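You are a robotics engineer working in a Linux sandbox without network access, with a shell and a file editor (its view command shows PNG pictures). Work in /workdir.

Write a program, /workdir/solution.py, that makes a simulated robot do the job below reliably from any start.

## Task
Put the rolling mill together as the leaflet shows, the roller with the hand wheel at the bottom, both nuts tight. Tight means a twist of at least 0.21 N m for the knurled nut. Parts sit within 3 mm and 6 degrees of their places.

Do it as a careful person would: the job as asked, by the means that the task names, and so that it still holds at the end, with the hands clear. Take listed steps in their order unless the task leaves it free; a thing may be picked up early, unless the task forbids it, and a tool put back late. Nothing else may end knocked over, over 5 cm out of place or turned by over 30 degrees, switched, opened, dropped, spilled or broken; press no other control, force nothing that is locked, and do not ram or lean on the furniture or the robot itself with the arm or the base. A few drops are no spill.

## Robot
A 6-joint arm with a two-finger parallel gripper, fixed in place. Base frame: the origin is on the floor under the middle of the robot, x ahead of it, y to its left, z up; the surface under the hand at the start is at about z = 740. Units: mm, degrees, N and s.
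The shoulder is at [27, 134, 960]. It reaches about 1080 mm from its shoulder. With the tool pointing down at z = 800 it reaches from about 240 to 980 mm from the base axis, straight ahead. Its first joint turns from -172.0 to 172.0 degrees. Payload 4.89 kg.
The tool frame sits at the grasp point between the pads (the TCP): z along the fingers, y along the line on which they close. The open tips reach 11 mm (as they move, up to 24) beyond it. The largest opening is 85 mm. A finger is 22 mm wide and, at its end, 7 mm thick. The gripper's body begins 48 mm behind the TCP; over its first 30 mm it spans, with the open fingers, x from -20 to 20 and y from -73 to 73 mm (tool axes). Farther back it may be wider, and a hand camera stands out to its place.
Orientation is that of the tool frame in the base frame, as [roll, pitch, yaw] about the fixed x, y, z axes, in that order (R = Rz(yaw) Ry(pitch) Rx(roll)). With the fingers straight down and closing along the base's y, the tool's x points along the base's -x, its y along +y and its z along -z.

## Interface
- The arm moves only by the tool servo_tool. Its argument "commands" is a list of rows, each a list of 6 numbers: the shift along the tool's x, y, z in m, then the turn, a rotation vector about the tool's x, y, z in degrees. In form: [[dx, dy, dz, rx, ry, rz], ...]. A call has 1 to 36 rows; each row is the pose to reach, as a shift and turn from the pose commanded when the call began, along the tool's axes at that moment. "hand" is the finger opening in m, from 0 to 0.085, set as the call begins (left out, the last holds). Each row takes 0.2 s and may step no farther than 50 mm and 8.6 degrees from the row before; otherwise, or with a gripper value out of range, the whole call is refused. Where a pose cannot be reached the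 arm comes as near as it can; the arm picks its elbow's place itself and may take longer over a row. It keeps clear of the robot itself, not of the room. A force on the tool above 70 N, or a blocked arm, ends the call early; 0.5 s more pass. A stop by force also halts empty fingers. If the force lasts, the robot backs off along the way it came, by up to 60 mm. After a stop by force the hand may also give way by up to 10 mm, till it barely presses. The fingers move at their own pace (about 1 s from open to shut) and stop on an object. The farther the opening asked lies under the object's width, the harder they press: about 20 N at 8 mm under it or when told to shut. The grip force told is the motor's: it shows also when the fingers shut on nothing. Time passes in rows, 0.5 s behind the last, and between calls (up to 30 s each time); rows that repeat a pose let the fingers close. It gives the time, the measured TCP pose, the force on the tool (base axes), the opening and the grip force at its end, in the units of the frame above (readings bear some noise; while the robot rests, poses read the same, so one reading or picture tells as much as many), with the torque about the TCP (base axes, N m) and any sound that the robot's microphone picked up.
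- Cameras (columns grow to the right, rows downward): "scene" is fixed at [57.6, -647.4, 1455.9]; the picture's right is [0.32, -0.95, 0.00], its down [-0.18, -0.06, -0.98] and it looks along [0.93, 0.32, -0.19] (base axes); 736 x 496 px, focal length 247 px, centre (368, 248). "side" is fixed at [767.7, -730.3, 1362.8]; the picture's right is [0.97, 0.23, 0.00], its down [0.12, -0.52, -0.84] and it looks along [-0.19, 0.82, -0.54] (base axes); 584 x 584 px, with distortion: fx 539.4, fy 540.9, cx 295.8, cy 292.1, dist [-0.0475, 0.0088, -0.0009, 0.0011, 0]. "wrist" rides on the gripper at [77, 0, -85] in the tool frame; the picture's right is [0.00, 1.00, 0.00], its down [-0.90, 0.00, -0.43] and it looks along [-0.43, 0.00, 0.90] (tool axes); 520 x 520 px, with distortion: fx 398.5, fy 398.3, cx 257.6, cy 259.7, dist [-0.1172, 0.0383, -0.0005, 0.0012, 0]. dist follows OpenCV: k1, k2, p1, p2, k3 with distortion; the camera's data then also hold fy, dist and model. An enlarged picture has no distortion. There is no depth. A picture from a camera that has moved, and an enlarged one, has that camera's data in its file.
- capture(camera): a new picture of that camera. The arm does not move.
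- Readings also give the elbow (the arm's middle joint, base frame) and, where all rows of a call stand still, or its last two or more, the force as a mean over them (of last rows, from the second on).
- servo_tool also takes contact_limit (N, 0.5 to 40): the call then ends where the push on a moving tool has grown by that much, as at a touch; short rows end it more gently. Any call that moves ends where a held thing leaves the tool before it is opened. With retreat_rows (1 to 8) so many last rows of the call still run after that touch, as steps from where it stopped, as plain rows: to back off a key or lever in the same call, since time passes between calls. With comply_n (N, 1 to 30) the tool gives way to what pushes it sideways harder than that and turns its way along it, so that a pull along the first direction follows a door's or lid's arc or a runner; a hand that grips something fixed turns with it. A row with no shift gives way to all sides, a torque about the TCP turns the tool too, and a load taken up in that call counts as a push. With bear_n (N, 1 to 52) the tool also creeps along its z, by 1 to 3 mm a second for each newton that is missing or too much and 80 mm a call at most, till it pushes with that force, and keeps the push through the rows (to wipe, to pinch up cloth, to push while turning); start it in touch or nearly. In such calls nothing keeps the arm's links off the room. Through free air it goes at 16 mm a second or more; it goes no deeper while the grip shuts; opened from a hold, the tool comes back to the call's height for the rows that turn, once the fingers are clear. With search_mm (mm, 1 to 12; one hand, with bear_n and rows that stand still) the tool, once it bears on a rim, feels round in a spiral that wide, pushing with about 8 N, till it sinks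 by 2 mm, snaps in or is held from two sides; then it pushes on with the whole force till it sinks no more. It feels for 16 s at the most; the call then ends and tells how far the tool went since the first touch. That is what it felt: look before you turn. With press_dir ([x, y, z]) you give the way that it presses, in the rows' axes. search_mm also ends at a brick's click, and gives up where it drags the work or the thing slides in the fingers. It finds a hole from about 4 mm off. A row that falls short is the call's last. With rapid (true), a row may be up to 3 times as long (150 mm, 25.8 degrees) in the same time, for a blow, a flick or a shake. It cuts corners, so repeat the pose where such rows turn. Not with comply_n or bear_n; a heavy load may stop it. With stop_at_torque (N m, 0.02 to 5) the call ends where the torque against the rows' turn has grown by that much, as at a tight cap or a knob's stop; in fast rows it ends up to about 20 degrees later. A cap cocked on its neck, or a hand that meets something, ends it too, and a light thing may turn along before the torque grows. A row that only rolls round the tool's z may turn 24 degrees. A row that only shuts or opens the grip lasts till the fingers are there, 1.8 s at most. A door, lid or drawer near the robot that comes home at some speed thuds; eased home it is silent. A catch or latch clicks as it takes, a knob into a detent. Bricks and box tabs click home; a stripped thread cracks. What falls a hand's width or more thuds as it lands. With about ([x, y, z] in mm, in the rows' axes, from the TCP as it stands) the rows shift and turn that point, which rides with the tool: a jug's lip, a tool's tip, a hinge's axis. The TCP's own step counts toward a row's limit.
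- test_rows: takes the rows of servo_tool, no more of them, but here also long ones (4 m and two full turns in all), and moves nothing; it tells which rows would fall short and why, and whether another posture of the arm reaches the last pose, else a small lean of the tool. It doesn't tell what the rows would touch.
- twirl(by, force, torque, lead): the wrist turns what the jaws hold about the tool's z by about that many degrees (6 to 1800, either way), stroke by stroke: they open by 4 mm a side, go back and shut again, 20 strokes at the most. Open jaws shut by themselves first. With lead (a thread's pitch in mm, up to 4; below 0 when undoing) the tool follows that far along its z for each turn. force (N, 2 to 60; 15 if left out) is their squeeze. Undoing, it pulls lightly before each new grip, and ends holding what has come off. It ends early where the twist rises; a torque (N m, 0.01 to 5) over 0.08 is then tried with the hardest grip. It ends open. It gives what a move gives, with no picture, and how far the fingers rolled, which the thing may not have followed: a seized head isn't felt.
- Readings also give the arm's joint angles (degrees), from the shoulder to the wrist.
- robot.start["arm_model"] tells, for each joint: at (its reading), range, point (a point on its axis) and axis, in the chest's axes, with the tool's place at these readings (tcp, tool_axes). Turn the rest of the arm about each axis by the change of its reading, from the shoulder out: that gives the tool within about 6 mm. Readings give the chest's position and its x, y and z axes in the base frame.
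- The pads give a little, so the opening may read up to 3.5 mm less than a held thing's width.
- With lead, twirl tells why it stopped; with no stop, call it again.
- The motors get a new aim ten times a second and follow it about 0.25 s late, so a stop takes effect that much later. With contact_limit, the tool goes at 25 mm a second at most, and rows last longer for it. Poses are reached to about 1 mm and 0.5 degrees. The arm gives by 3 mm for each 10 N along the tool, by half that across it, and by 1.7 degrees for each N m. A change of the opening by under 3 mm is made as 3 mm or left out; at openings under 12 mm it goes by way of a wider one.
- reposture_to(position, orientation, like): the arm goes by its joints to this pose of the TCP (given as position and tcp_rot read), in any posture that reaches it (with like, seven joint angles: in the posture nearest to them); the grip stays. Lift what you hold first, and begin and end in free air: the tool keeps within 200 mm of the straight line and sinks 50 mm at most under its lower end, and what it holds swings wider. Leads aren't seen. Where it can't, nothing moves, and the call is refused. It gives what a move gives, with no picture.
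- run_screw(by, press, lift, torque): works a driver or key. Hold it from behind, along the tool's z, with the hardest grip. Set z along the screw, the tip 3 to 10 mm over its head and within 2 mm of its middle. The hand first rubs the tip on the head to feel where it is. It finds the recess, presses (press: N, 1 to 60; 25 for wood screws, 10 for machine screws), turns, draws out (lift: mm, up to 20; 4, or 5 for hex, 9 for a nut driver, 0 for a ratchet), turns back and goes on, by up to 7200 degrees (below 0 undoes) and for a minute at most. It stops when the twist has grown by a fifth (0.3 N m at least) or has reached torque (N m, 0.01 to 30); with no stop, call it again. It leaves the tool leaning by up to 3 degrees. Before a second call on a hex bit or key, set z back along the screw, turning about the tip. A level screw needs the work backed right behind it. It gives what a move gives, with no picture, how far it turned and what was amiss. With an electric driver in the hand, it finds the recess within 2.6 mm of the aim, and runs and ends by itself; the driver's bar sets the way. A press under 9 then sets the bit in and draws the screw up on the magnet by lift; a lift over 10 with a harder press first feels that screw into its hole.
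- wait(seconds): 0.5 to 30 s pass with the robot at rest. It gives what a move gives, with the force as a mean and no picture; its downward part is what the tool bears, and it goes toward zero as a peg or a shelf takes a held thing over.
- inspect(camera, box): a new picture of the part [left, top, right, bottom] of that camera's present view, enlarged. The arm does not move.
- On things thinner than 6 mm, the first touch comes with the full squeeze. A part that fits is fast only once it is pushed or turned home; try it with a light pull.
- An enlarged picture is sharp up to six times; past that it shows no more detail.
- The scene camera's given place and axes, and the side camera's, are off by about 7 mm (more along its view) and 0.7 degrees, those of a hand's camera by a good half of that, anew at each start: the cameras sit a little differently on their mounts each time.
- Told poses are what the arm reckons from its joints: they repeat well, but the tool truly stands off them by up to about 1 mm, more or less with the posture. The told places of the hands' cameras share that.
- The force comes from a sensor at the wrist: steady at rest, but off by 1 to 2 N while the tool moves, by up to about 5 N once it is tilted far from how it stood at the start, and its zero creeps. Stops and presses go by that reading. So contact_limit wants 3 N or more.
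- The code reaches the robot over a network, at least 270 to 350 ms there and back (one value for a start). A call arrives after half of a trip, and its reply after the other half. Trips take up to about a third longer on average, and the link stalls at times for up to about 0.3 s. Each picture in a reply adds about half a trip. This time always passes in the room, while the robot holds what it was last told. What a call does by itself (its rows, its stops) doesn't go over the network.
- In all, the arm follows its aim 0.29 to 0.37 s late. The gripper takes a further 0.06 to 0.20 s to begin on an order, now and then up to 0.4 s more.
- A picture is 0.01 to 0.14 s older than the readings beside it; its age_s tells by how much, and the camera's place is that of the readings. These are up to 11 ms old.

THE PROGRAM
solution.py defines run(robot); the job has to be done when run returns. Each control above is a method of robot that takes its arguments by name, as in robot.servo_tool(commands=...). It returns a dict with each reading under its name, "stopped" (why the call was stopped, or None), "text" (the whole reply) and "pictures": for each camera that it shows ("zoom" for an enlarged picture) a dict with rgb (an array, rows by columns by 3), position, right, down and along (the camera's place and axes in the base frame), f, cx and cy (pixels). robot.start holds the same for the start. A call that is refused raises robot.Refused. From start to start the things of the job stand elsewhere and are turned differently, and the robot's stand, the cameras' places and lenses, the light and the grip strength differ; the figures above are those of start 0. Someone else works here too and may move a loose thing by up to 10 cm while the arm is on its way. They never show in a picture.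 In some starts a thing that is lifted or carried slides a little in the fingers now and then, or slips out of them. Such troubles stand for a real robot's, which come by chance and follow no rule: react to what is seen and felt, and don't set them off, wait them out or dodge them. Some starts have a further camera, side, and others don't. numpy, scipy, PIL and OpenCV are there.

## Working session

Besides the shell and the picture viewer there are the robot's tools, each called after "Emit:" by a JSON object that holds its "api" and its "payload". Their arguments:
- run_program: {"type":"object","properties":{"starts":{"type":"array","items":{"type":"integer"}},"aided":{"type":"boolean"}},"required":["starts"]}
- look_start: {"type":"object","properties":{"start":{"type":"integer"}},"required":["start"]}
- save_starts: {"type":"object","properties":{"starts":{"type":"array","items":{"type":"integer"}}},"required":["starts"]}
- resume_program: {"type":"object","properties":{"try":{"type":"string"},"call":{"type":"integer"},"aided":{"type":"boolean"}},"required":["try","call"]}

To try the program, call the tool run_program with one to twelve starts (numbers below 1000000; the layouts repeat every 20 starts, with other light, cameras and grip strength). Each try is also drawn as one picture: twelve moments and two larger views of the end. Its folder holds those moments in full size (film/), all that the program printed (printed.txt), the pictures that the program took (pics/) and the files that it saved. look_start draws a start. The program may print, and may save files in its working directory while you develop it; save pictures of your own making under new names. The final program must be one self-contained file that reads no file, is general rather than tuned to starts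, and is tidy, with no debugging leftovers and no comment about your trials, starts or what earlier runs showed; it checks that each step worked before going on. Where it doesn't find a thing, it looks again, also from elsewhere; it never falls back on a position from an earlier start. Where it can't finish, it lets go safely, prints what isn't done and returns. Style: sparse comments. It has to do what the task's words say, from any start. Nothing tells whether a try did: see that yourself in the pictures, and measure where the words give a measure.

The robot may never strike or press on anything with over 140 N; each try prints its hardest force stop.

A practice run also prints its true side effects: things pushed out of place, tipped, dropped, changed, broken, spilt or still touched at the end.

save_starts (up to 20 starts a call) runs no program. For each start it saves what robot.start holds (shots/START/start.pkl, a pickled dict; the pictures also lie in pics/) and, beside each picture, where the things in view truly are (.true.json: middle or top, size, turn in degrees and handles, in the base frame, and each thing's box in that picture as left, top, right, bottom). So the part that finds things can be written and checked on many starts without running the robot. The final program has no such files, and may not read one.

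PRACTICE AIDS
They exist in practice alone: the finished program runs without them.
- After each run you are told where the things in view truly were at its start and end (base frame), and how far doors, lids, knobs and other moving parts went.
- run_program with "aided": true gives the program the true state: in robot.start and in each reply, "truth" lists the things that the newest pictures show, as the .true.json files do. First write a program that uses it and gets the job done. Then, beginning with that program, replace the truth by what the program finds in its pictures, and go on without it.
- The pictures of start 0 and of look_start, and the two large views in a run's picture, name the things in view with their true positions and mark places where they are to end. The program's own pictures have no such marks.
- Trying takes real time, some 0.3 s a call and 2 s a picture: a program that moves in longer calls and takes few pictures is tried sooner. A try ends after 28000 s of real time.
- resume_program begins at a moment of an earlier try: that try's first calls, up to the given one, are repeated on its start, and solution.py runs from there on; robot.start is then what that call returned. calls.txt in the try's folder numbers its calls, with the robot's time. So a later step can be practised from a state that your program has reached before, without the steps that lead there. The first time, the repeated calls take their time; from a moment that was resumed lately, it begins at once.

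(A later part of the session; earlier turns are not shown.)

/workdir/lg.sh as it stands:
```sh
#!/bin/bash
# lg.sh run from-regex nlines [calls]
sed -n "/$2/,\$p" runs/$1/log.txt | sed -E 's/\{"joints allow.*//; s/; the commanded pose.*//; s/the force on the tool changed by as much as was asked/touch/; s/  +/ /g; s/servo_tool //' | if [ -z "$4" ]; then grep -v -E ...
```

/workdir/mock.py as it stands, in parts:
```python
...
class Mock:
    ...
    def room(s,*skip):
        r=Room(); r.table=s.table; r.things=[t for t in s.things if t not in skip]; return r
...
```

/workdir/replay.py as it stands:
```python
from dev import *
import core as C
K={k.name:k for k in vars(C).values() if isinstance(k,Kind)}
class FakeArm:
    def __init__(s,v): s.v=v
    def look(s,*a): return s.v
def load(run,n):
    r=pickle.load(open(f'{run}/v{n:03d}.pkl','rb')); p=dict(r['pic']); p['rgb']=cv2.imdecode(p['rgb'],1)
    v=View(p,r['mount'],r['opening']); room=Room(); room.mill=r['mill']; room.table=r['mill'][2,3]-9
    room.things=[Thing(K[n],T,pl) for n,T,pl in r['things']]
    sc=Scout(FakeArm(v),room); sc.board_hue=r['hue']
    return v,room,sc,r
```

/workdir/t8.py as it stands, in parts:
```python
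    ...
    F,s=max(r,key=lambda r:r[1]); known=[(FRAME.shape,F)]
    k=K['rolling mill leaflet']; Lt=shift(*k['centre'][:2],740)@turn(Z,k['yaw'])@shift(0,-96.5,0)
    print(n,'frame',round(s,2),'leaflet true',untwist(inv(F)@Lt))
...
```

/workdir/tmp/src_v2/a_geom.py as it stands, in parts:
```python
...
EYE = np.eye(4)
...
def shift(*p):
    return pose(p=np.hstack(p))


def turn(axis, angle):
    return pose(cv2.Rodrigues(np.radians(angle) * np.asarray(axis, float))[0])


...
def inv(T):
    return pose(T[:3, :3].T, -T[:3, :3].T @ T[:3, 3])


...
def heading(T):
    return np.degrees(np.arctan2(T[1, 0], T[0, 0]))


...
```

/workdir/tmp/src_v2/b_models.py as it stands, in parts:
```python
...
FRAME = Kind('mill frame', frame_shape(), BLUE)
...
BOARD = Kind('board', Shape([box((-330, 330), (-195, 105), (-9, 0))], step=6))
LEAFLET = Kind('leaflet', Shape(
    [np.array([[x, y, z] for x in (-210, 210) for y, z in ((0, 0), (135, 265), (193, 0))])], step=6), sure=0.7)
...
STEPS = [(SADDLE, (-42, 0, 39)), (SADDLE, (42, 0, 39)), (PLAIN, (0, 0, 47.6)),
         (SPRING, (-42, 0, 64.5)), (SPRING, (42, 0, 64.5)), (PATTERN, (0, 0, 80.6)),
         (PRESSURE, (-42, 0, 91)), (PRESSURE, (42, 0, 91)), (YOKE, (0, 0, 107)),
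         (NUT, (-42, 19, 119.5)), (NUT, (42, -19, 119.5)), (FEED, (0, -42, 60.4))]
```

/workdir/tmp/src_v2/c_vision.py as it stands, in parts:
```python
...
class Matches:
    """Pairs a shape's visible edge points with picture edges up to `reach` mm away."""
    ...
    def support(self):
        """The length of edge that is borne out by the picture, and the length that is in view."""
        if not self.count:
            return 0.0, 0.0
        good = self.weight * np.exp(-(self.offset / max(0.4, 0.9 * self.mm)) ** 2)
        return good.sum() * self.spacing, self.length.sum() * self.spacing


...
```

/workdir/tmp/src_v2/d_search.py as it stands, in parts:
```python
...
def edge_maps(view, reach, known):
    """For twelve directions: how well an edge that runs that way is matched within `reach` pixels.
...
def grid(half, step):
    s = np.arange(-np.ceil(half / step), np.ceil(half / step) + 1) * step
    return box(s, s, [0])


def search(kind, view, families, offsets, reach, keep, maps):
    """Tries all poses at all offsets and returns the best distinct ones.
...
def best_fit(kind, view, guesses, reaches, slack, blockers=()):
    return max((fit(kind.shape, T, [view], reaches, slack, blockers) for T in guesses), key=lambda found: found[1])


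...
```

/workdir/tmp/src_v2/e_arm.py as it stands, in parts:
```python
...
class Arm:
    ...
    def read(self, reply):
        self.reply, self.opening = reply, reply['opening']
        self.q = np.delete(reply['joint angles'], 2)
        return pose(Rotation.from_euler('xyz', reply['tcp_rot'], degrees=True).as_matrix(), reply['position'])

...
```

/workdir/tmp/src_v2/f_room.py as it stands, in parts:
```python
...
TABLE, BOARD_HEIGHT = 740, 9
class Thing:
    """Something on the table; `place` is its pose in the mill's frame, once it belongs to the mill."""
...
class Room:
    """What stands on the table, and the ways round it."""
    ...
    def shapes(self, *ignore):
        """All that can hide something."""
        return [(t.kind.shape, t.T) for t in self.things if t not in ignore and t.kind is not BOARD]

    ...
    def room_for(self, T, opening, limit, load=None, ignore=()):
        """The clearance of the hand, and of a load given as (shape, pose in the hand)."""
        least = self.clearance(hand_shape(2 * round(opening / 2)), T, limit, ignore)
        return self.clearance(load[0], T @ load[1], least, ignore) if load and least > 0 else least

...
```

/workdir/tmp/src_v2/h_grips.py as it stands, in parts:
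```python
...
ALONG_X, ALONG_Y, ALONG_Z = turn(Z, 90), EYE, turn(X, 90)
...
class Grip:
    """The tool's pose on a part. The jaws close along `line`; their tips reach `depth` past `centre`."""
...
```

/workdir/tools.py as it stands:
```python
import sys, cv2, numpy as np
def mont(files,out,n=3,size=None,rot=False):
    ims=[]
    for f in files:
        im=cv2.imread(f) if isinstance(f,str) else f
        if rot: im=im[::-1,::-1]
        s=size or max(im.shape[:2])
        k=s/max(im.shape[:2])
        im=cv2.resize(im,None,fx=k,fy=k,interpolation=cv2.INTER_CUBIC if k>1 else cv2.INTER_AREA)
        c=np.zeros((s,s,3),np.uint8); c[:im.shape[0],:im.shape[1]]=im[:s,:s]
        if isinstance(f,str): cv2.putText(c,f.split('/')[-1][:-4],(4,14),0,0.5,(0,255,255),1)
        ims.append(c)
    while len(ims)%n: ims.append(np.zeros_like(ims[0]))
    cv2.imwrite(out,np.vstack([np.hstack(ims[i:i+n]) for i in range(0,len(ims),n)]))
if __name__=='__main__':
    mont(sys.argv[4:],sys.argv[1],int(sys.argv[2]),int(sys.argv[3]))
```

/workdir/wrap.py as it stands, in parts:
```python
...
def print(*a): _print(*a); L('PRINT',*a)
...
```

```bash
cd /workdir; ./lg.sh 009_start122 '^sits: True knurled' 32; echo ======; ./lg.sh 009_start127 '^sits: True pressure' 45; echo =====;  ./lg.sh 009_start129 '^sits: True pattern' 50
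```

```text
sits: True knurled nut [-0.19 0.02 1.46 -0.47 -0.43 -0. ] 0.71 rivals 2:0.71 11:0.30 11:0.30 15:0.24 21:0.04 25:0.04 2:0.25 v252 mill frame=0.96 knurled nut=0.71 real 319
approach: TROUBLE no knurled nut was found that the hand has room to take v252 mill frame=0.96 knurled nut=0.71
PRINT Starting the step anew: no knurled nut was found that the hand has room to take.
identify: True [ 112.9 -204.71 8. ] v255 knurled nut=0.72
survey: 
 knurled nut [ 115.95 -208.19 10.83] tilt 90
refresh: True [ 115.92 -209.68 5.37 89.97 -2.36 -2.37] v257 knurled nut=0.84
approach: knurled nut rest [0. 0. 0.] w=27.7 open=43.7 cost=24 lean=33
take: [ -1.52 0. 24.51 -0. 120. -0. ]
 [261] 9 {'contact_limit': 20} t=834 p=[411.9, -189.8, 791.0] F=[0.2, -0.4, 1.5] op=13.9 g=0.0 STOP stopped in row 4: the held thing left the tool
PRINT Starting the step anew: the knurled nut slipped out of the fingers.
identify: False [ 106.48 -204.54 8. ] v265 knurled nut=0.49
search_mill: knurled nut True
identify: True [ 113.22 -203.54 8. ] v274 knurled nut=0.67
survey: 
 knurled nut [ 112.67 -202.97 -2.39] tilt 90
approach: TROUBLE no knurled nut was found that the hand has room to take v274 knurled nut=0.67
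PRINT Starting the step anew: no knurled nut was found that the hand has room to take.
survey: 
 knurled nut [ 112.67 -202.97 -2.39] tilt 90
approach: TROUBLE no knurled nut was found that the hand has room to take v276 feed table=0.59 knurled nut=0.51
PRINT Starting the step anew: no knurled nut was found that the hand has room to take.
survey: 
 knurled nut [ 112.67 -202.97 -2.39] tilt 90
approach: TROUBLE no knurled nut was found that the hand has room to take v278 feed table=0.59 knurled nut=0.54
PRINT Starting the step anew: no knurled nut was found that the hand has room to take.
survey: 
 knurled nut [ 112.67 -202.97 -2.39] tilt 90
approach: TROUBLE no knurled nut was found that the hand has room to take v280 feed table=0.59 knurled nut=0.48
PRINT Starting the step anew: no knurled nut was found that the hand has room to take.
survey: 
 knurled nut [ 112.67 -202.97 -2.39] tilt 90
======
sits: True pressure block [0. 0.08 0.45 0.23 0.22 0.96] 0.94 rivals 2:0.78 9:0.52 11:0.44 18:0.33 21:0.40 24:0.23 1:0.67 v487 mill frame=0.91 pressure block=0.94 real 323
refresh: True [ 283.45 -177.73 9.74 -0.04 0.06 -149.79] v489 pressure block=0.95
approach: pressure block direct w=20.8 open=36.8 cost=0 lean=0
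take: [ 0. 0. 25.52 127.28 -127.28 -0. ]
sight_part: True [ -0.15 -0.05 25.84 126.89 -126.62 -1.59] v495 pressure block=0.94
sight_part: True [ -0.04 -0.03 25.67 126.67 -126.62 -1.6 ] v497 pressure block=0.93
aim: [ 42. 0. 115. 0. -0. -0.]
lower: end 5.5 got 5.5
sits: True pressure block [ 0.12 0.05 0.23 0.24 0.03 -0.15] 0.89 rivals 2:0.79 9:0.47 14:0.37 17:0.41 22:0.30 24:0.22 0:0.63 v502 mill frame=0.92 pressure block=0.89 real
refresh: True [-189.88 -114.5 15.17 0.06 -0.04 0.02] v504 yoke=0.98
approach: yoke direct w=54 open=70 cost=0 lean=0
take: [ -0. -0. 15.15 0. -180. -0. ]
sight_part: True [ -0.1 -0. 15.46 0.18 -179.95 0.03] v510 yoke=0.95
sight_part: True [ -0.08 -0. 15.44 0.19 -179.94 0.01] v512 yoke=0.92
sight_part: True [ -0.08 -0. 15.44 0.18 -179.94 0.04] v514 yoke=0.94
sight_part: True [ -0.08 -0. 15.43 0.18 -179.93 -0.01] v516 yoke=0.94
aim: [ 0. 0. 127.1 0. -0. 0. ]
lower: end -1.5 got -1.5
sits: True yoke [0.03 0.46 0.48 0.05 0.33 0.09] 0.86 rivals 1:0.85 7:0.37 13:0.26 15:0.23 21:0.09 25:0.08 0:0.86 v521 mill frame=0.79 yoke=0.86 real 3431
refresh: True [ 142.09 -122. 8.02 -0.04 0.04 150.41] v523 knurled nut=0.80
approach: knurled nut direct w=27.7 open=43.7 cost=0 lean=0
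take: [ 0. -0. 20.88 68.88 -166.3 0. ]
sight_part: True [ 0.24 -0.04 21.06 -68.81 166.11 0.05] v529 knurled nut=0.93
sight_part: True [ 0.29 -0.07 21.01 -68.81 166.12 0.23] v531 knurled nut=0.92
sight_part: True [ 0.28 -0.07 21.05 -68.84 166.19 0.26] v533 knurled nut=0.92
sight_part: True [ 0.27 -0.08 21.06 -68.82 166.15 0.3 ] v535 knurled nut=0.93
aim: [-42. 19. 129.6 0. 0. 0. ]
 [537] 13 {'contact_limit': 7} t=1271 p=[506.6, -478.7, 896.0] F=[-0.3, 0.4, 0.3] op=28.0 g=43.9 STOP stopped in row 6: touch
lower: end -1.5 got 6.6
 [538] twirl 0 {'by': 1800, 'force': 20, 'torque': 0.33, 'lead': 1} t=1339 p=[506.3, -478.0, 894.6] F=[-0.4, 0.1, 0.0] op=41.6 g=0.1 {'fingers rolled': 1070.0, 'strokes':
 [540] twirl 0 {'by': 1800, 'force': 20, 'torque': 0.33, 'lead': 1} t=1406 p=[506.4, -478.2, 890.9] F=[-0.1, 0.3, 0.0] op=41.6 g=0.0 {'fingers rolled': 900.0, 'strokes': 
 [542] twirl 0 {'by': 1800, 'force': 20, 'torque': 0.33, 'lead': 1} t=1444 p=[506.4, -478.4, 890.9] F=[-0.5, -0.4, 0.9] op=42.4 g=0.0 STOP the twist at the wrist rose to 
sits: True knurled nut [-0.14 0.04 0.24 0.44 0.23 -0. ] 0.87 rivals 1:0.87 9:0.37 10:0.36 17:0.13 21:0.14 24:0.15 3:0.60 v545 mill frame=0.77 knurled nut=0.87 real 4196
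refresh: True [ 211.82 -151.69 8.21 -0.08 0.13 151.33] v547 knurled nut=0.84
approach: knurled nut direct w=27.7 open=43.7 cost=0 lean=0
take: [ 0. 0. 20.88 68.88 -166.3 0. ]
sight_part: True [ 0.17 -0.01 20.13 -68.58 165.57 -0.63] v553 knurled nut=0.91
sight_part: True [ 0.15 -0.05 20.13 -68.53 165.45 -0.19] v555 knurled nut=0.91
aim: [ 42. -19. 129.6 -0. -0. 0. ]
 [557] 13 {'contact_limit': 7} t=1473 p=[468.4, -562.2, 895.0] F=[0.2, 0.3, 0.8] op=27.2 g=45.4 STOP stopped in row 5: touch
lower: end -1.5 got 6.5
 [558] twirl 0 {'by': 1800, 'force': 20, 'torque': 0.33, 'lead': 1} t=1540 p=[468.2, -562.7, 892.2] F=[0.7, -0.6, 0.0] op=41.2 g=0.1 {'fingers rolled': 1070.0, 'strokes':
 [560] twirl 0 {'by': 1800, 'force': 20, 'torque': 0.33, 'lead': 1} t=1607 p=[469.1, -562.7, 890.4] F=[-0.2, 0.2, 0.5] op=41.2 g=0.1 {'fingers rolled': 900.0, 'strokes': 
 [562] twirl 0 {'by': 1800, 'force': 20, 'torque': 0.33, 'lead': 1} t=1644 p=[468.5, -562.5, 889.1] F=[0.1, 0.1, 0.9] op=41.2 g=0.1 STOP the twist at the wrist rose to th
sits: True knurled nut [-0.18 -0.03 0.72 0.37 -0.17 0. ] 0.81 rivals 2:0.83 9:0.33 10:0.33 17:0.10 21:0.07 25:0.08 3:0.56 v565 mill frame=0.90 knurled nut=0.83 real 4914
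=====
sits: True pattern roller [ 0.13 0.12 0.03 -0. -0.17 -0.22] 0.79 rivals 5:0.45 7:0.43 11:0.20 16:0.19 22:0.21 25:0.20 0:0.79 v130 mill frame=0.69 pattern roller=0.79 real
refresh: True [ 277.15 -157.19 10.56 0.22 -0.02 -149.19] v132 pressure block=0.95
approach: pressure block direct w=20.8 open=36.8 cost=0 lean=0
take: [ -0. -0. 25.52 127.28 -127.28 -0. ]
 [137] 21 {} t=288 p=[756.0, -218.3, 859.0] F=[0.1, -0.2, 0.2] op=7.0 g=0.0 STOP stopped in row 5: the held thing left the tool
PRINT Starting the step anew: the pressure block slipped out of the fingers.
identify: True [ 183.88 -202.31 8.41] v141 knurled nut=0.80
identify: True [ 254.69 -136.1 8.65] v142 pressure block=0.91
survey: 
 pressure block [340.63 61.64 3.85] tilt 21 
 pressure block [ 256.1 -134.52 11.7 ] tilt 2
refresh: True [ 255.92 -133.21 10.36 0.22 -0.02 -149.08] v144 pressure block=0.97
approach: pressure block direct w=20.8 open=36.8 cost=0 lean=0
 [146] 12 {'contact_limit': 6} t=305 p=[762.8, -265.6, 787.8] F=[-1.7, 0.4, 2.4] op=37.1 g=0.1 STOP stopped in row 12: touch
take: TROUBLE the fingers did not get hold of the pressure block v144 pressure block=0.97
PRINT Starting the step anew: the fingers did not get hold of the pressure block.
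survey: 
 pressure block [340.63 61.64 3.85] tilt 21 
 pressure block [ 255.92 -133.21 10.36] tilt 0
refresh: True [ 255.83 -133.64 10.43 0.22 -0.02 -148.99] v153 pressure block=0.94
approach: pressure block direct w=20.8 open=36.8 cost=0 lean=0
 [155] 11 {'contact_limit': 6} t=324 p=[762.4, -264.5, 789.1] F=[-1.1, 0.5, 2.1] op=36.3 g=0.0 STOP stopped in row 11: touch
take: TROUBLE the fingers did not get hold of the pressure block v153 pressure block=0.94
PRINT Starting the step anew: the fingers did not get hold of the pressure block.
survey: 
 pressure block [340.63 61.64 3.85] tilt 21 
 pressure block [ 255.83 -133.64 10.43] tilt 0
refresh: True [ 255.58 -133.82 10.67 0.22 -0.02 -148.98] v161 pressure block=0.93
approach: pressure block rest [0. 0. 0.] w=20.8 open=36.8 cost=24 lean=15
take: [ 0. 0. 25.02 119.27 119.27 15.7 ]
sight_part: True [ -0.23 0. 25.53 118.82 118.78 16.52] v167 pressure block=0.93
 [169] 11 {'contact_limit': 4} t=354 p=[548.8, -79.9, 783.8] F=[-0.3, 0.1, 0.8] op=20.7 g=44.7 STOP stopped in row 11: touch
set_down: [ -29.14 -149.77 9.71 -0.58 -0.29 44.93]
refresh: True [ -29.7 -150.26 9.6 -0.03 -0.17 44.92] v173 pressure block=0.92
approach: pressure block direct w=20.8 open=36.8 cost=0 lean=0
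take: [ 0. -0. 25.52 127.28 -127.28 -0. ]
sight_part: True [ -0.91 0.05 28.51 126.18 -126.24 -2.15] v179 pressure block=0.91
sight_part: True [ -0.52 0.04 28.11 127.18 -127.24 -0.25] v181 pressure block=0.88
sight_part: True [ -0.65 0.06 28.32 -127.13 127.4 0.19] v183 pressure block=0.85
sight_part: True [ -0.73 0.12 28.41 126.94 -127.51 -0.12] v185 pressure block=0.87
aim: [-42. 0. 115. 0. 0. -0.]
lower: end 3.0 got 3.0
sits: True pressure block [-0.17 0.13 -0.56 -0.25 -0.49 0.02] 0.94 rivals 2:0.69 9:0.42 11:0.41 19:0.39 20:0.37 26:0.19 1:0.51 v190 mill frame=0.83 pressure block=0.94 re
refresh: True [340.26 62.87 5.12 13.19 23.95 121.17] v192 pressure block=0.93
approach: pressure block rest [0. 0. 0.] w=20.8 open=36.8 cost=24 lean=8
take: [ -0. -0. 25.02 110.4 -110.4 -29.58]
sight_part: True [ -0.41 0.03 24.11 110.48 -110.29 -29.99] v198 pressure block=0.93
 [200] 11 {'contact_limit': 4} t=420 p=[538.3, -67.4, 780.3] F=[-0.2, -0.3, -0.1] op=20.7 g=45.3 STOP stopped in row 11: touch
set_down: [ -29.19 -148.96 10.22 0.13 0.03 -75.2 ]
refresh: True [ -29.78 -149.68 9.65 -0.02 0.07 -75.08] v204 pressure block=0.95
```

```bash
cd /workdir; ./lg.sh 009_start127 '^sits: True pattern' 400 | grep -E 'approach|PRINT|STOP|set_down|refresh|^ [a-z]' | head -42; python3 tools.py tmp/m.png 4 320 runs/009_start129/o{140,142,144,153}.jpg runs/009_start122/o{254,255,257,274}.jpg runs/009_start121/o{117,129}.jpg runs/009_start120/o{278,289}.jpg
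```

```text
refresh: True [ 247.38 178.62 1.31 0.04 -0.11 -139.06] v430 pressure block=0.95
approach: pressure block rest [0. 0. 0.] w=32 open=48 cost=0 lean=15
 [432] 11 {'contact_limit': 6} t=1042 p=[658.9, -758.5, 795.3] F=[0.7, 0.1, 0.3] op=48.8 g=0.0 STOP stopped in row 5: touch
PRINT Starting the step anew: the fingers did not get hold of the pressure block.
 pressure block [ 284.12 -177.43 10.74] tilt 0 
 pressure block [247.38 178.62 1.31] tilt 0
refresh: True [ 247.36 178.2 1.39 0.04 -0.11 -139.08] v438 pressure block=0.96
approach: pressure block rest [0. 0. 0.] w=32 open=48 cost=0 lean=15
 [440] 12 {'contact_limit': 6} t=1059 p=[658.7, -759.2, 789.5] F=[0.8, 0.1, 0.1] op=48.4 g=0.0 STOP stopped in row 6: touch
PRINT Starting the step anew: the fingers did not get hold of the pressure block.
 pressure block [ 284.12 -177.43 10.74] tilt 0 
 pressure block [247.36 178.2 1.39] tilt 0
refresh: True [ 247.55 178.55 1.42 0.04 -0.11 -139.07] v446 pressure block=0.93
refresh: True [ 247.43 178.83 1.5 0.04 -0.11 -139.06] v449 pressure block=0.96
approach: pressure block rest [0. 0. 0.] w=32 open=48 cost=24 lean=15
 [451] 12 {'contact_limit': 6} t=1084 p=[662.0, -761.7, 776.9] F=[0.3, 0.6, 1.4] op=48.4 g=0.1 STOP stopped in row 11: touch
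PRINT Starting the step anew: the fingers did not get hold of the pressure block.
 pressure block [ 284.12 -177.43 10.74] tilt 0 
 pressure block [247.43 178.83 1.5 ] tilt 0
refresh: True [ 247.17 178.44 1.27 0.04 -0.11 -139.04] v458 pressure block=0.93
refresh: True [ 247.18 178.56 1.04 0.04 -0.11 -139.04] v460 pressure block=0.95
approach: pressure block rest [0. 0. 0.] w=32 open=48 cost=12 lean=30
 [468] 11 {'contact_limit': 4} t=1131 p=[331.2, -480.2, 776.6] F=[0.5, 0.6, 1.7] op=32.0 g=44.7 STOP stopped in row 10: touch
set_down: [ -30.32 -150.69 11.85 -0.25 0.06 30.21]
refresh: True [ -26.93 -148.43 10.35 -0.09 -0.04 30.18] v472 pressure block=0.91
approach: pressure block direct w=20.8 open=36.8 cost=0 lean=0
refresh: True [ 283.45 -177.73 9.74 -0.04 0.06 -149.79] v489 pressure block=0.95
approach: pressure block direct w=20.8 open=36.8 cost=0 lean=0
refresh: True [-189.88 -114.5 15.17 0.06 -0.04 0.02] v504 yoke=0.98
approach: yoke direct w=54 open=70 cost=0 lean=0
refresh: True [ 142.09 -122. 8.02 -0.04 0.04 150.41] v523 knurled nut=0.80
approach: knurled nut direct w=27.7 open=43.7 cost=0 lean=0
 [537] 13 {'contact_limit': 7} t=1271 p=[506.6, -478.7, 896.0] F=[-0.3, 0.4, 0.3] op=28.0 g=43.9 STOP stopped in row 6: touch
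 [542] twirl 0 {'by': 1800, 'force': 20, 'torque': 0.33, 'lead': 1} t=1444 p=[506.4, -478.4, 890.9] F=[-0.5, -0.4, 0.9] op=42.4 g=0.0 STOP the twist at the wrist rose to 
refresh: True [ 211.82 -151.69 8.21 -0.08 0.13 151.33] v547 knurled nut=0.84
approach: knurled nut direct w=27.7 open=43.7 cost=0 lean=0
 [557] 13 {'contact_limit': 7} t=1473 p=[468.4, -562.2, 895.0] F=[0.2, 0.3, 0.8] op=27.2 g=45.4 STOP stopped in row 5: touch
 [562] twirl 0 {'by': 1800, 'force': 20, 'torque': 0.33, 'lead': 1} t=1644 p=[468.5, -562.5, 889.1] F=[0.1, 0.1, 0.9] op=41.2 g=0.1 STOP the twist at the wrist rose to th
refresh: True [259.82 -94.96 14.25 -0.21 0.11 0.15] v567 feed table=0.87
approach: feed table direct w=60 open=76 cost=0 lean=20
PRINT The mill is put together and both nuts are tight.
```

View /workdir/tmp/m.png

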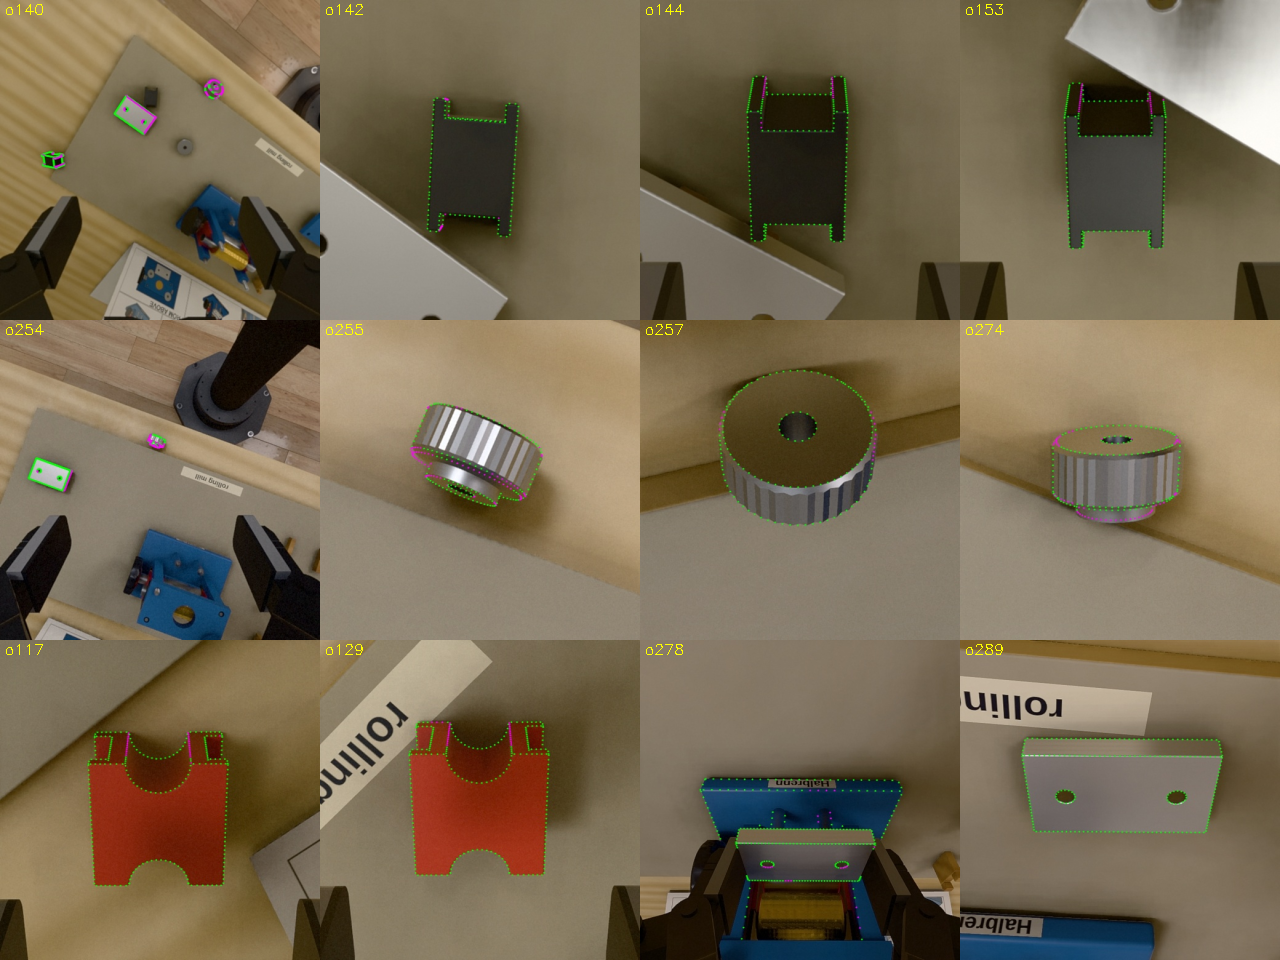

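```bash
cd /workdir; ./lg.sh 009_start127 '^calibrate' 2000 | grep -E '^(find_leaf|survey|search|sits| [a-z])|identify: True' | cut -c1-110 | head -50; grep -c 'identify: False' runs/009_start*/log.txt | tr '\n' ' '; python3 tools.py tmp/m.png 3 420 runs/009_start127/o{005,430,436,449,460}.jpg runs/009_start127/film/$(ls runs/009_start127/film | sed -n 8p)
```

```text
find_leaflet: [ 31.57 283.45 -9. 0. 0. 0.05] [0.13 0.24] v5 leaflet=0.84
identify: True [261.91 -95.08 10.82] v10 feed table=0.82
identify: True [ -31.69 -189.35 7.84] v12 knurled nut=0.42 bronze saddle=0.86
identify: True [ 88.6 -150.82 7.89] v13 spring block=0.93
identify: True [122.63 168.39 8.16] v17 knurled nut=0.62 pressure block=0.54
identify: True [ 279.08 -172.57 7.91] v40 knurled nut=0.45 bronze saddle=0.77 pressure block=0.86
identify: True [ 208.68 -148.09 7.92] v240 knurled nut=0.83
identify: True [-210.07 55.43 29.9 ] v246 plain roller=0.81
identify: True [-210.19 -29.05 28.83] v247 pattern roller=0.89
identify: True [ 69.18 134.7 8.13] v249 spring block=0.96
identify: True [ 141.45 -118.27 7.93] v259 knurled nut=0.78 pressure block=0.38
identify: True [253.33 167.02 8.19] v260 bronze saddle=0.89 pressure block=0.91
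identify: True [-190.44 -115.3 14.02] v263 yoke=0.95
survey: 
 feed table [262.23 -94.92 10.18] tilt 1 
 bronze saddle [ -32.81 -192.94 10.02] tilt 0 
 spring block [ 90.16 -153.24 16.4 ] tilt 0 
 pressure block [ 284.26 -177.08 10.18] tilt 0 
 knurled nut [ 212.1 -151.09 7.61] tilt 0 
 plain roller [-210.25 55.35 31.32] tilt 0 
 pattern roller [-210.19 -29.39 30.58] tilt 0 
 spring block [ 80.7 128.37 8.32] tilt 0 
 knurled nut [ 142.3 -122.77 6.79] tilt 0 
 pressure block [247.71 178.48 2.2 ] tilt 0 
 yoke [-190.69 -115.23 13.61] tilt 0
identify: True [144.13 117.92 8.13] v301 bronze saddle=0.93
sits: False bronze saddle [-0.05 0.07 0.25 0.31 -0.22 -0.24] 0.95 rivals 5:0.59 9:0.32 12:0.23 15:0.20 21:0.09
sits: True bronze saddle [-0.12 0.12 0.11 0.07 -0.49 -0.35] 0.96 rivals 0:0.95 11:0.27 12:0.25 17:0.25 23:0.18
sits: False bronze saddle [-0. 0.03 0.06 0.21 -0.18 -0.56] 0.97 rivals 5:0.68 8:0.41 13:0.23 16:0.18 20:0.12 2
sits: True bronze saddle [ 0.06 -0.03 -0.05 0.07 0.54 -0.91] 0.95 rivals 0:0.94 10:0.28 12:0.27 17:0.25 20:0.1
sits: True plain roller [ 0.23 -0.03 0.12 -0. 0.13 0.25] 0.63 rivals 3:0.37 10:0.27 12:0.25 17:0.23 21:0.17 25
sits: True spring block [ 0.21 -0.07 0.36 0.26 0.31 0.29] 0.94 rivals 3:0.61 7:0.49 14:0.38 18:0.25 21:0.27 27
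sits: True spring block [ 0.03 -0.14 0.31 0.47 -0.23 -0.15] 0.91 rivals 6:0.55 7:0.50 13:0.36 17:0.26 21:0.24 
sits: True pattern roller [ 0.21 0. -0.13 0. -0.06 -0.2 ] 0.87 rivals 0:0.79 9:0.27 14:0.23 16:0.25 22:0.28 25
survey: 
 pressure block [ 284.12 -177.43 10.74] tilt 0 
 pressure block [247.38 178.62 1.31] tilt 0
survey: 
 pressure block [ 284.12 -177.43 10.74] tilt 0 
 pressure block [247.36 178.2 1.39] tilt 0
survey: 
 pressure block [ 284.12 -177.43 10.74] tilt 0 
 pressure block [247.43 178.83 1.5 ] tilt 0
sits: True pressure block [0. 0.08 0.45 0.23 0.22 0.96] 0.94 rivals 2:0.78 9:0.52 11:0.44 18:0.33 21:0.40 24:0
sits: True pressure block [ 0.12 0.05 0.23 0.24 0.03 -0.15] 0.89 rivals 2:0.79 9:0.47 14:0.37 17:0.41 22:0.30 
sits: True yoke [0.03 0.46 0.48 0.05 0.33 0.09] 0.86 rivals 1:0.85 7:0.37 13:0.26 15:0.23 21:0.09 25:0.08 0:0.
sits: True knurled nut [-0.14 0.04 0.24 0.44 0.23 -0. ] 0.87 rivals 1:0.87 9:0.37 10:0.36 17:0.13 21:0.14 24:0
sits: True knurled nut [-0.18 -0.03 0.72 0.37 -0.17 0. ] 0.81 rivals 2:0.83 9:0.33 10:0.33 17:0.10 21:0.07 25:
sits: True feed table [ 0.37 -0.01 -0.02 -0.55 -0.02 0.2 ] 0.90 rivals 7:0.46 8:0.47 13:0.23 17:0.28 22:0.32 2
runs/009_start120/log.txt:7 runs/009_start121/log.txt:15 runs/009_start122/log.txt:15 runs/009_start123/log.txt:7 runs/009_start124/log.txt:1 runs/009_start125/log.txt:3 runs/009_start126/log.txt:2 runs/009_start127/log.txt:259 runs/009_start128/log.txt:3 runs/009_start129/log.txt:6 runs/009_start130/log.txt:51 runs/009_start131/log.txt:3 
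```

View /workdir/tmp/m.png

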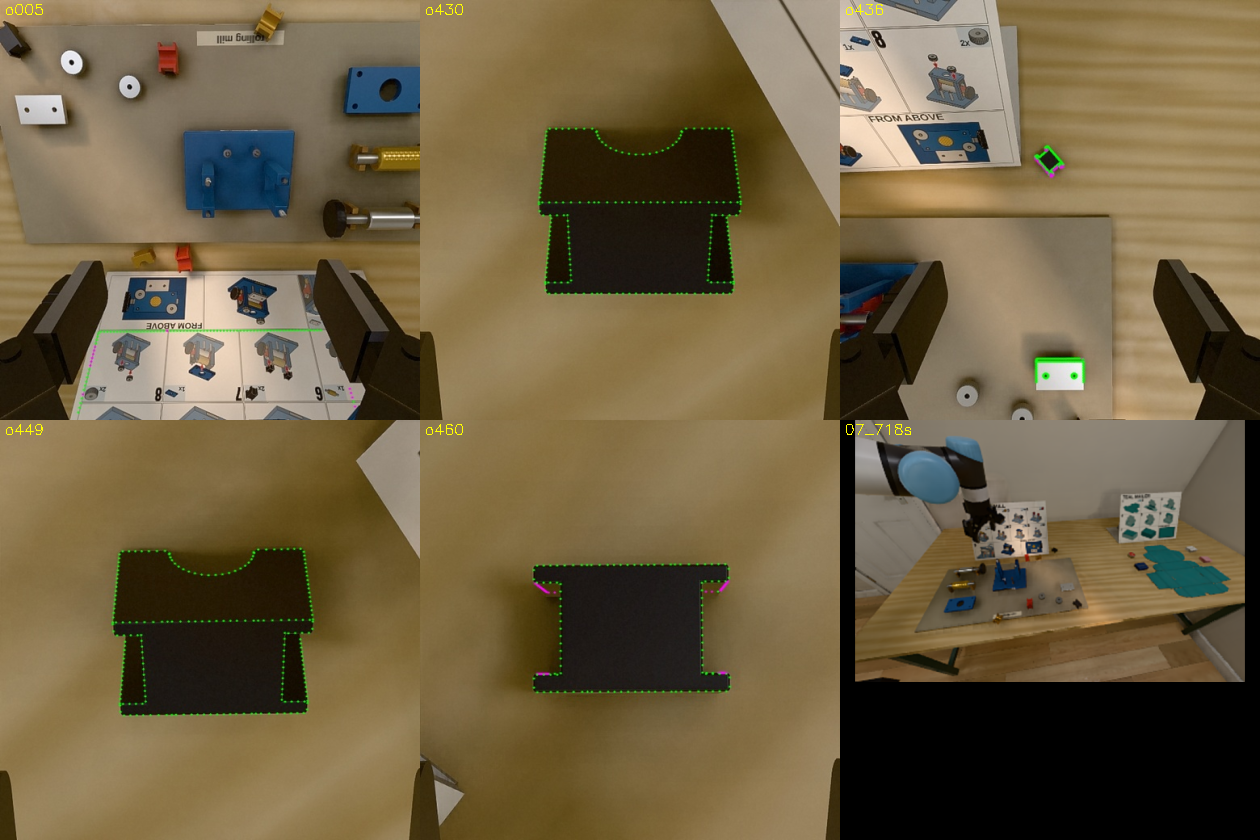

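```bash
cd /workdir; cat > t13.py <<'E'
from replay import *
import re,copy
TR={}
for k in range(20):
    for f in glob.glob(f'shots/{k}/pics/*.true.json'):
        d=json.load(open(f)); d=d if isinstance(d,list) else d.get('things',d)
        for t in d: TR.setdefault(k,{})[t['name']]=t
print(TR[0]['rolling mill leaflet'])
def truth(k):
    f,l=TR[k].get('mill frame'),TR[k].get('rolling mill leaflet')
    if not(f and l): return None
    g=lambda t:[v for kk,v in t.items() if 'turn' in kk][0]
    F=shift(f['middle'])@turn(Z,g(f))@shift(0,10,0); Lf=inv(F)@shift(l['middle'])@turn(Z,g(l))@shift(0,-95,0)
    return np.r_[Lf[:2,3],heading(Lf)]
for k in range(20): print(k,truth(k),end='; ')
print()
for run in sorted(glob.glob('runs/009_*')+glob.glob('runs/008_*')):
    n=int(re.search(r'find_leaflet.* v(\d+)',open(run+'/log.txt').read())[1]); v,room,sc,r=load(run,n); F=room.mill; out=[]
    for med in (0,5,9):
        view=copy.copy(v)
        if med: view.tones,view.blurs=cv2.medianBlur(v.rgb,med).astype(np.float32)+14,{}
        poses = [[F @ shift(0, 170, -BOARD_HEIGHT) @ turn(Z, yaw)] for yaw in range(-15, 16)]
        known = room.shapes()
        guesses = search(LEAFLET, view, poses, grid(150, 3) @ F[:3, :3].T, 3, 6, edge_maps(view, 3, [view.hand, *known]))
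        T, share = best_fit(LEAFLET, view, guesses, (4, 3, 2), (30, 30, 0.5, 0.2, 0.2, 30), known)
        M=inv(F)@T; out.append(f'{np.r_[M[:2,3],heading(M)].round()} {share:.2f} seen {Matches(view,LEAFLET.shape,T,.8,known).support()[1]:.0f}')
    print(run[-3:],n,truth(int(run.split('start')[1])%20).round() if truth(int(run.split('start')[1])%20) is not None else None,*out,sep=' | ')
E
export OMP_NUM_THREADS=1 OPENBLAS_NUM_THREADS=1; python3 t13.py
```

```text
Traceback (most recent call last):
  File "/workdir/t13.py", line 8, in <module>
    print(TR[0]['rolling mill leaflet'])
          ~~~~~^^^^^^^^^^^^^^^^^^^^^^^^
KeyError: 'rolling mill leaflet'
```

```bash
cd /workdir; cat > t14.py <<'E'
from dev import *
room=Room(); room.table=-9; room.things=[Thing(FRAME,EYE,EYE),Thing(BOARD,EYE)]+[Thing(k,shift(p),shift(p)) for k,p in STEPS[:-1]]
flat=Room(); flat.table=-9; flat.things=[Thing(BOARD,EYE)]
G=shift(STEPS[-1][1])
print('lean dy depth: clearance at goal (w+2, w+8), flat on the board')
for lean in (0,-10,-15,-20,-25,-30):
    for dy in (0,-3,-6):
        print(lean,dy,end=':  ')
        for depth in (4,2,0,-1):
            g=Grip(ALONG_X,60,depth,lean,0,(0,dy,0))
            print(f'd{depth} {room.room_for(G@g.tool,62,9):.1f} {room.room_for(G@g.tool,68,9):.1f} flat {flat.room_for(shift(0,0,4)@g.tool,60,9):.1f} |',end=' ')
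        print()
E
python3 t14.py
```

```text
lean dy depth: clearance at goal (w+2, w+8), flat on the board
0 0:  d4 -3.9 -3.9 flat 0.0 | d2 -3.9 -3.0 flat 2.0 | d0 -2.5 -1.0 flat 4.0 | d-1 -1.5 -5.0 flat 5.0 | 
0 -3:  d4 -0.9 -0.9 flat 0.0 | d2 -0.9 -0.9 flat 2.0 | d0 -0.9 -0.9 flat 4.0 | d-1 -0.9 -2.0 flat 5.0 | 
0 -6:  d4 -3.1 -4.0 flat 0.0 | d2 -3.1 -4.0 flat 2.0 | d0 -3.1 -4.2 flat 4.0 | d-1 -4.0 -4.8 flat 5.0 | 
-10 0:  d4 -0.7 -1.2 flat -1.1 | d2 -0.4 -1.2 flat 0.9 | d0 -0.8 -1.2 flat 2.9 | d-1 -1.2 -1.2 flat 3.9 | 
-10 -3:  d4 1.7 1.7 flat -1.1 | d2 1.7 1.7 flat 0.9 | d0 1.7 1.7 flat 2.9 | d-1 1.7 1.7 flat 3.9 | 
-10 -6:  d4 4.7 4.7 flat -1.1 | d2 4.7 4.5 flat 0.9 | d0 4.7 4.7 flat 2.9 | d-1 4.7 4.7 flat 3.9 | 
-15 0:  d4 3.4 3.4 flat -1.5 | d2 3.4 3.4 flat 0.4 | d0 3.4 3.4 flat 2.3 | d-1 3.4 3.4 flat 3.3 | 
-15 -3:  d4 6.3 6.1 flat -1.5 | d2 6.0 6.3 flat 0.4 | d0 6.3 6.3 flat 2.3 | d-1 6.3 6.3 flat 3.3 | 
-15 -6:  d4 8.1 8.8 flat -1.5 | d2 8.1 9.0 flat 0.4 | d0 8.1 9.0 flat 2.3 | d-1 8.1 9.0 flat 3.3 | 
-20 0:  d4 6.2 6.8 flat -2.0 | d2 6.9 7.4 flat -0.1 | d0 7.6 7.8 flat 1.8 | d-1 7.8 7.8 flat 2.7 | 
-20 -3:  d4 8.1 9.0 flat -2.0 | d2 8.1 9.0 flat -0.1 | d0 8.1 9.0 flat 1.8 | d-1 8.1 9.0 flat 2.7 | 
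-20 -6:  d4 8.1 9.0 flat -2.0 | d2 8.1 9.0 flat -0.1 | d0 8.1 9.0 flat 1.8 | d-1 8.1 9.0 flat 2.7 | 
-25 0:  d4 6.2 6.9 flat -2.4 | d2 7.1 7.9 flat -0.6 | d0 8.1 8.6 flat 1.3 | d-1 8.1 9.0 flat 2.2 | 
-25 -3:  d4 8.1 9.0 flat -2.4 | d2 8.1 9.0 flat -0.6 | d0 8.1 9.0 flat 1.3 | d-1 8.1 9.0 flat 2.2 | 
-25 -6:  d4 8.1 9.0 flat -2.4 | d2 8.1 9.0 flat -0.6 | d0 8.1 9.0 flat 1.3 | d-1 8.1 9.0 flat 2.2 | 
-30 0:  d4 6.4 7.3 flat -3.0 | d2 7.6 8.3 flat -1.3 | d0 8.1 9.0 flat 0.4 | d-1 8.1 9.0 flat 1.3 | 
-30 -3:  d4 8.1 9.0 flat -3.0 | d2 8.1 9.0 flat -1.3 | d0 8.1 9.0 flat 0.4 | d-1 8.1 9.0 flat 1.3 | 
-30 -6:  d4 8.1 9.0 flat -3.0 | d2 8.1 9.0 flat -1.3 | d0 8.1 9.0 flat 0.4 | d-1 8.3 9.0 flat 1.3 | 
```

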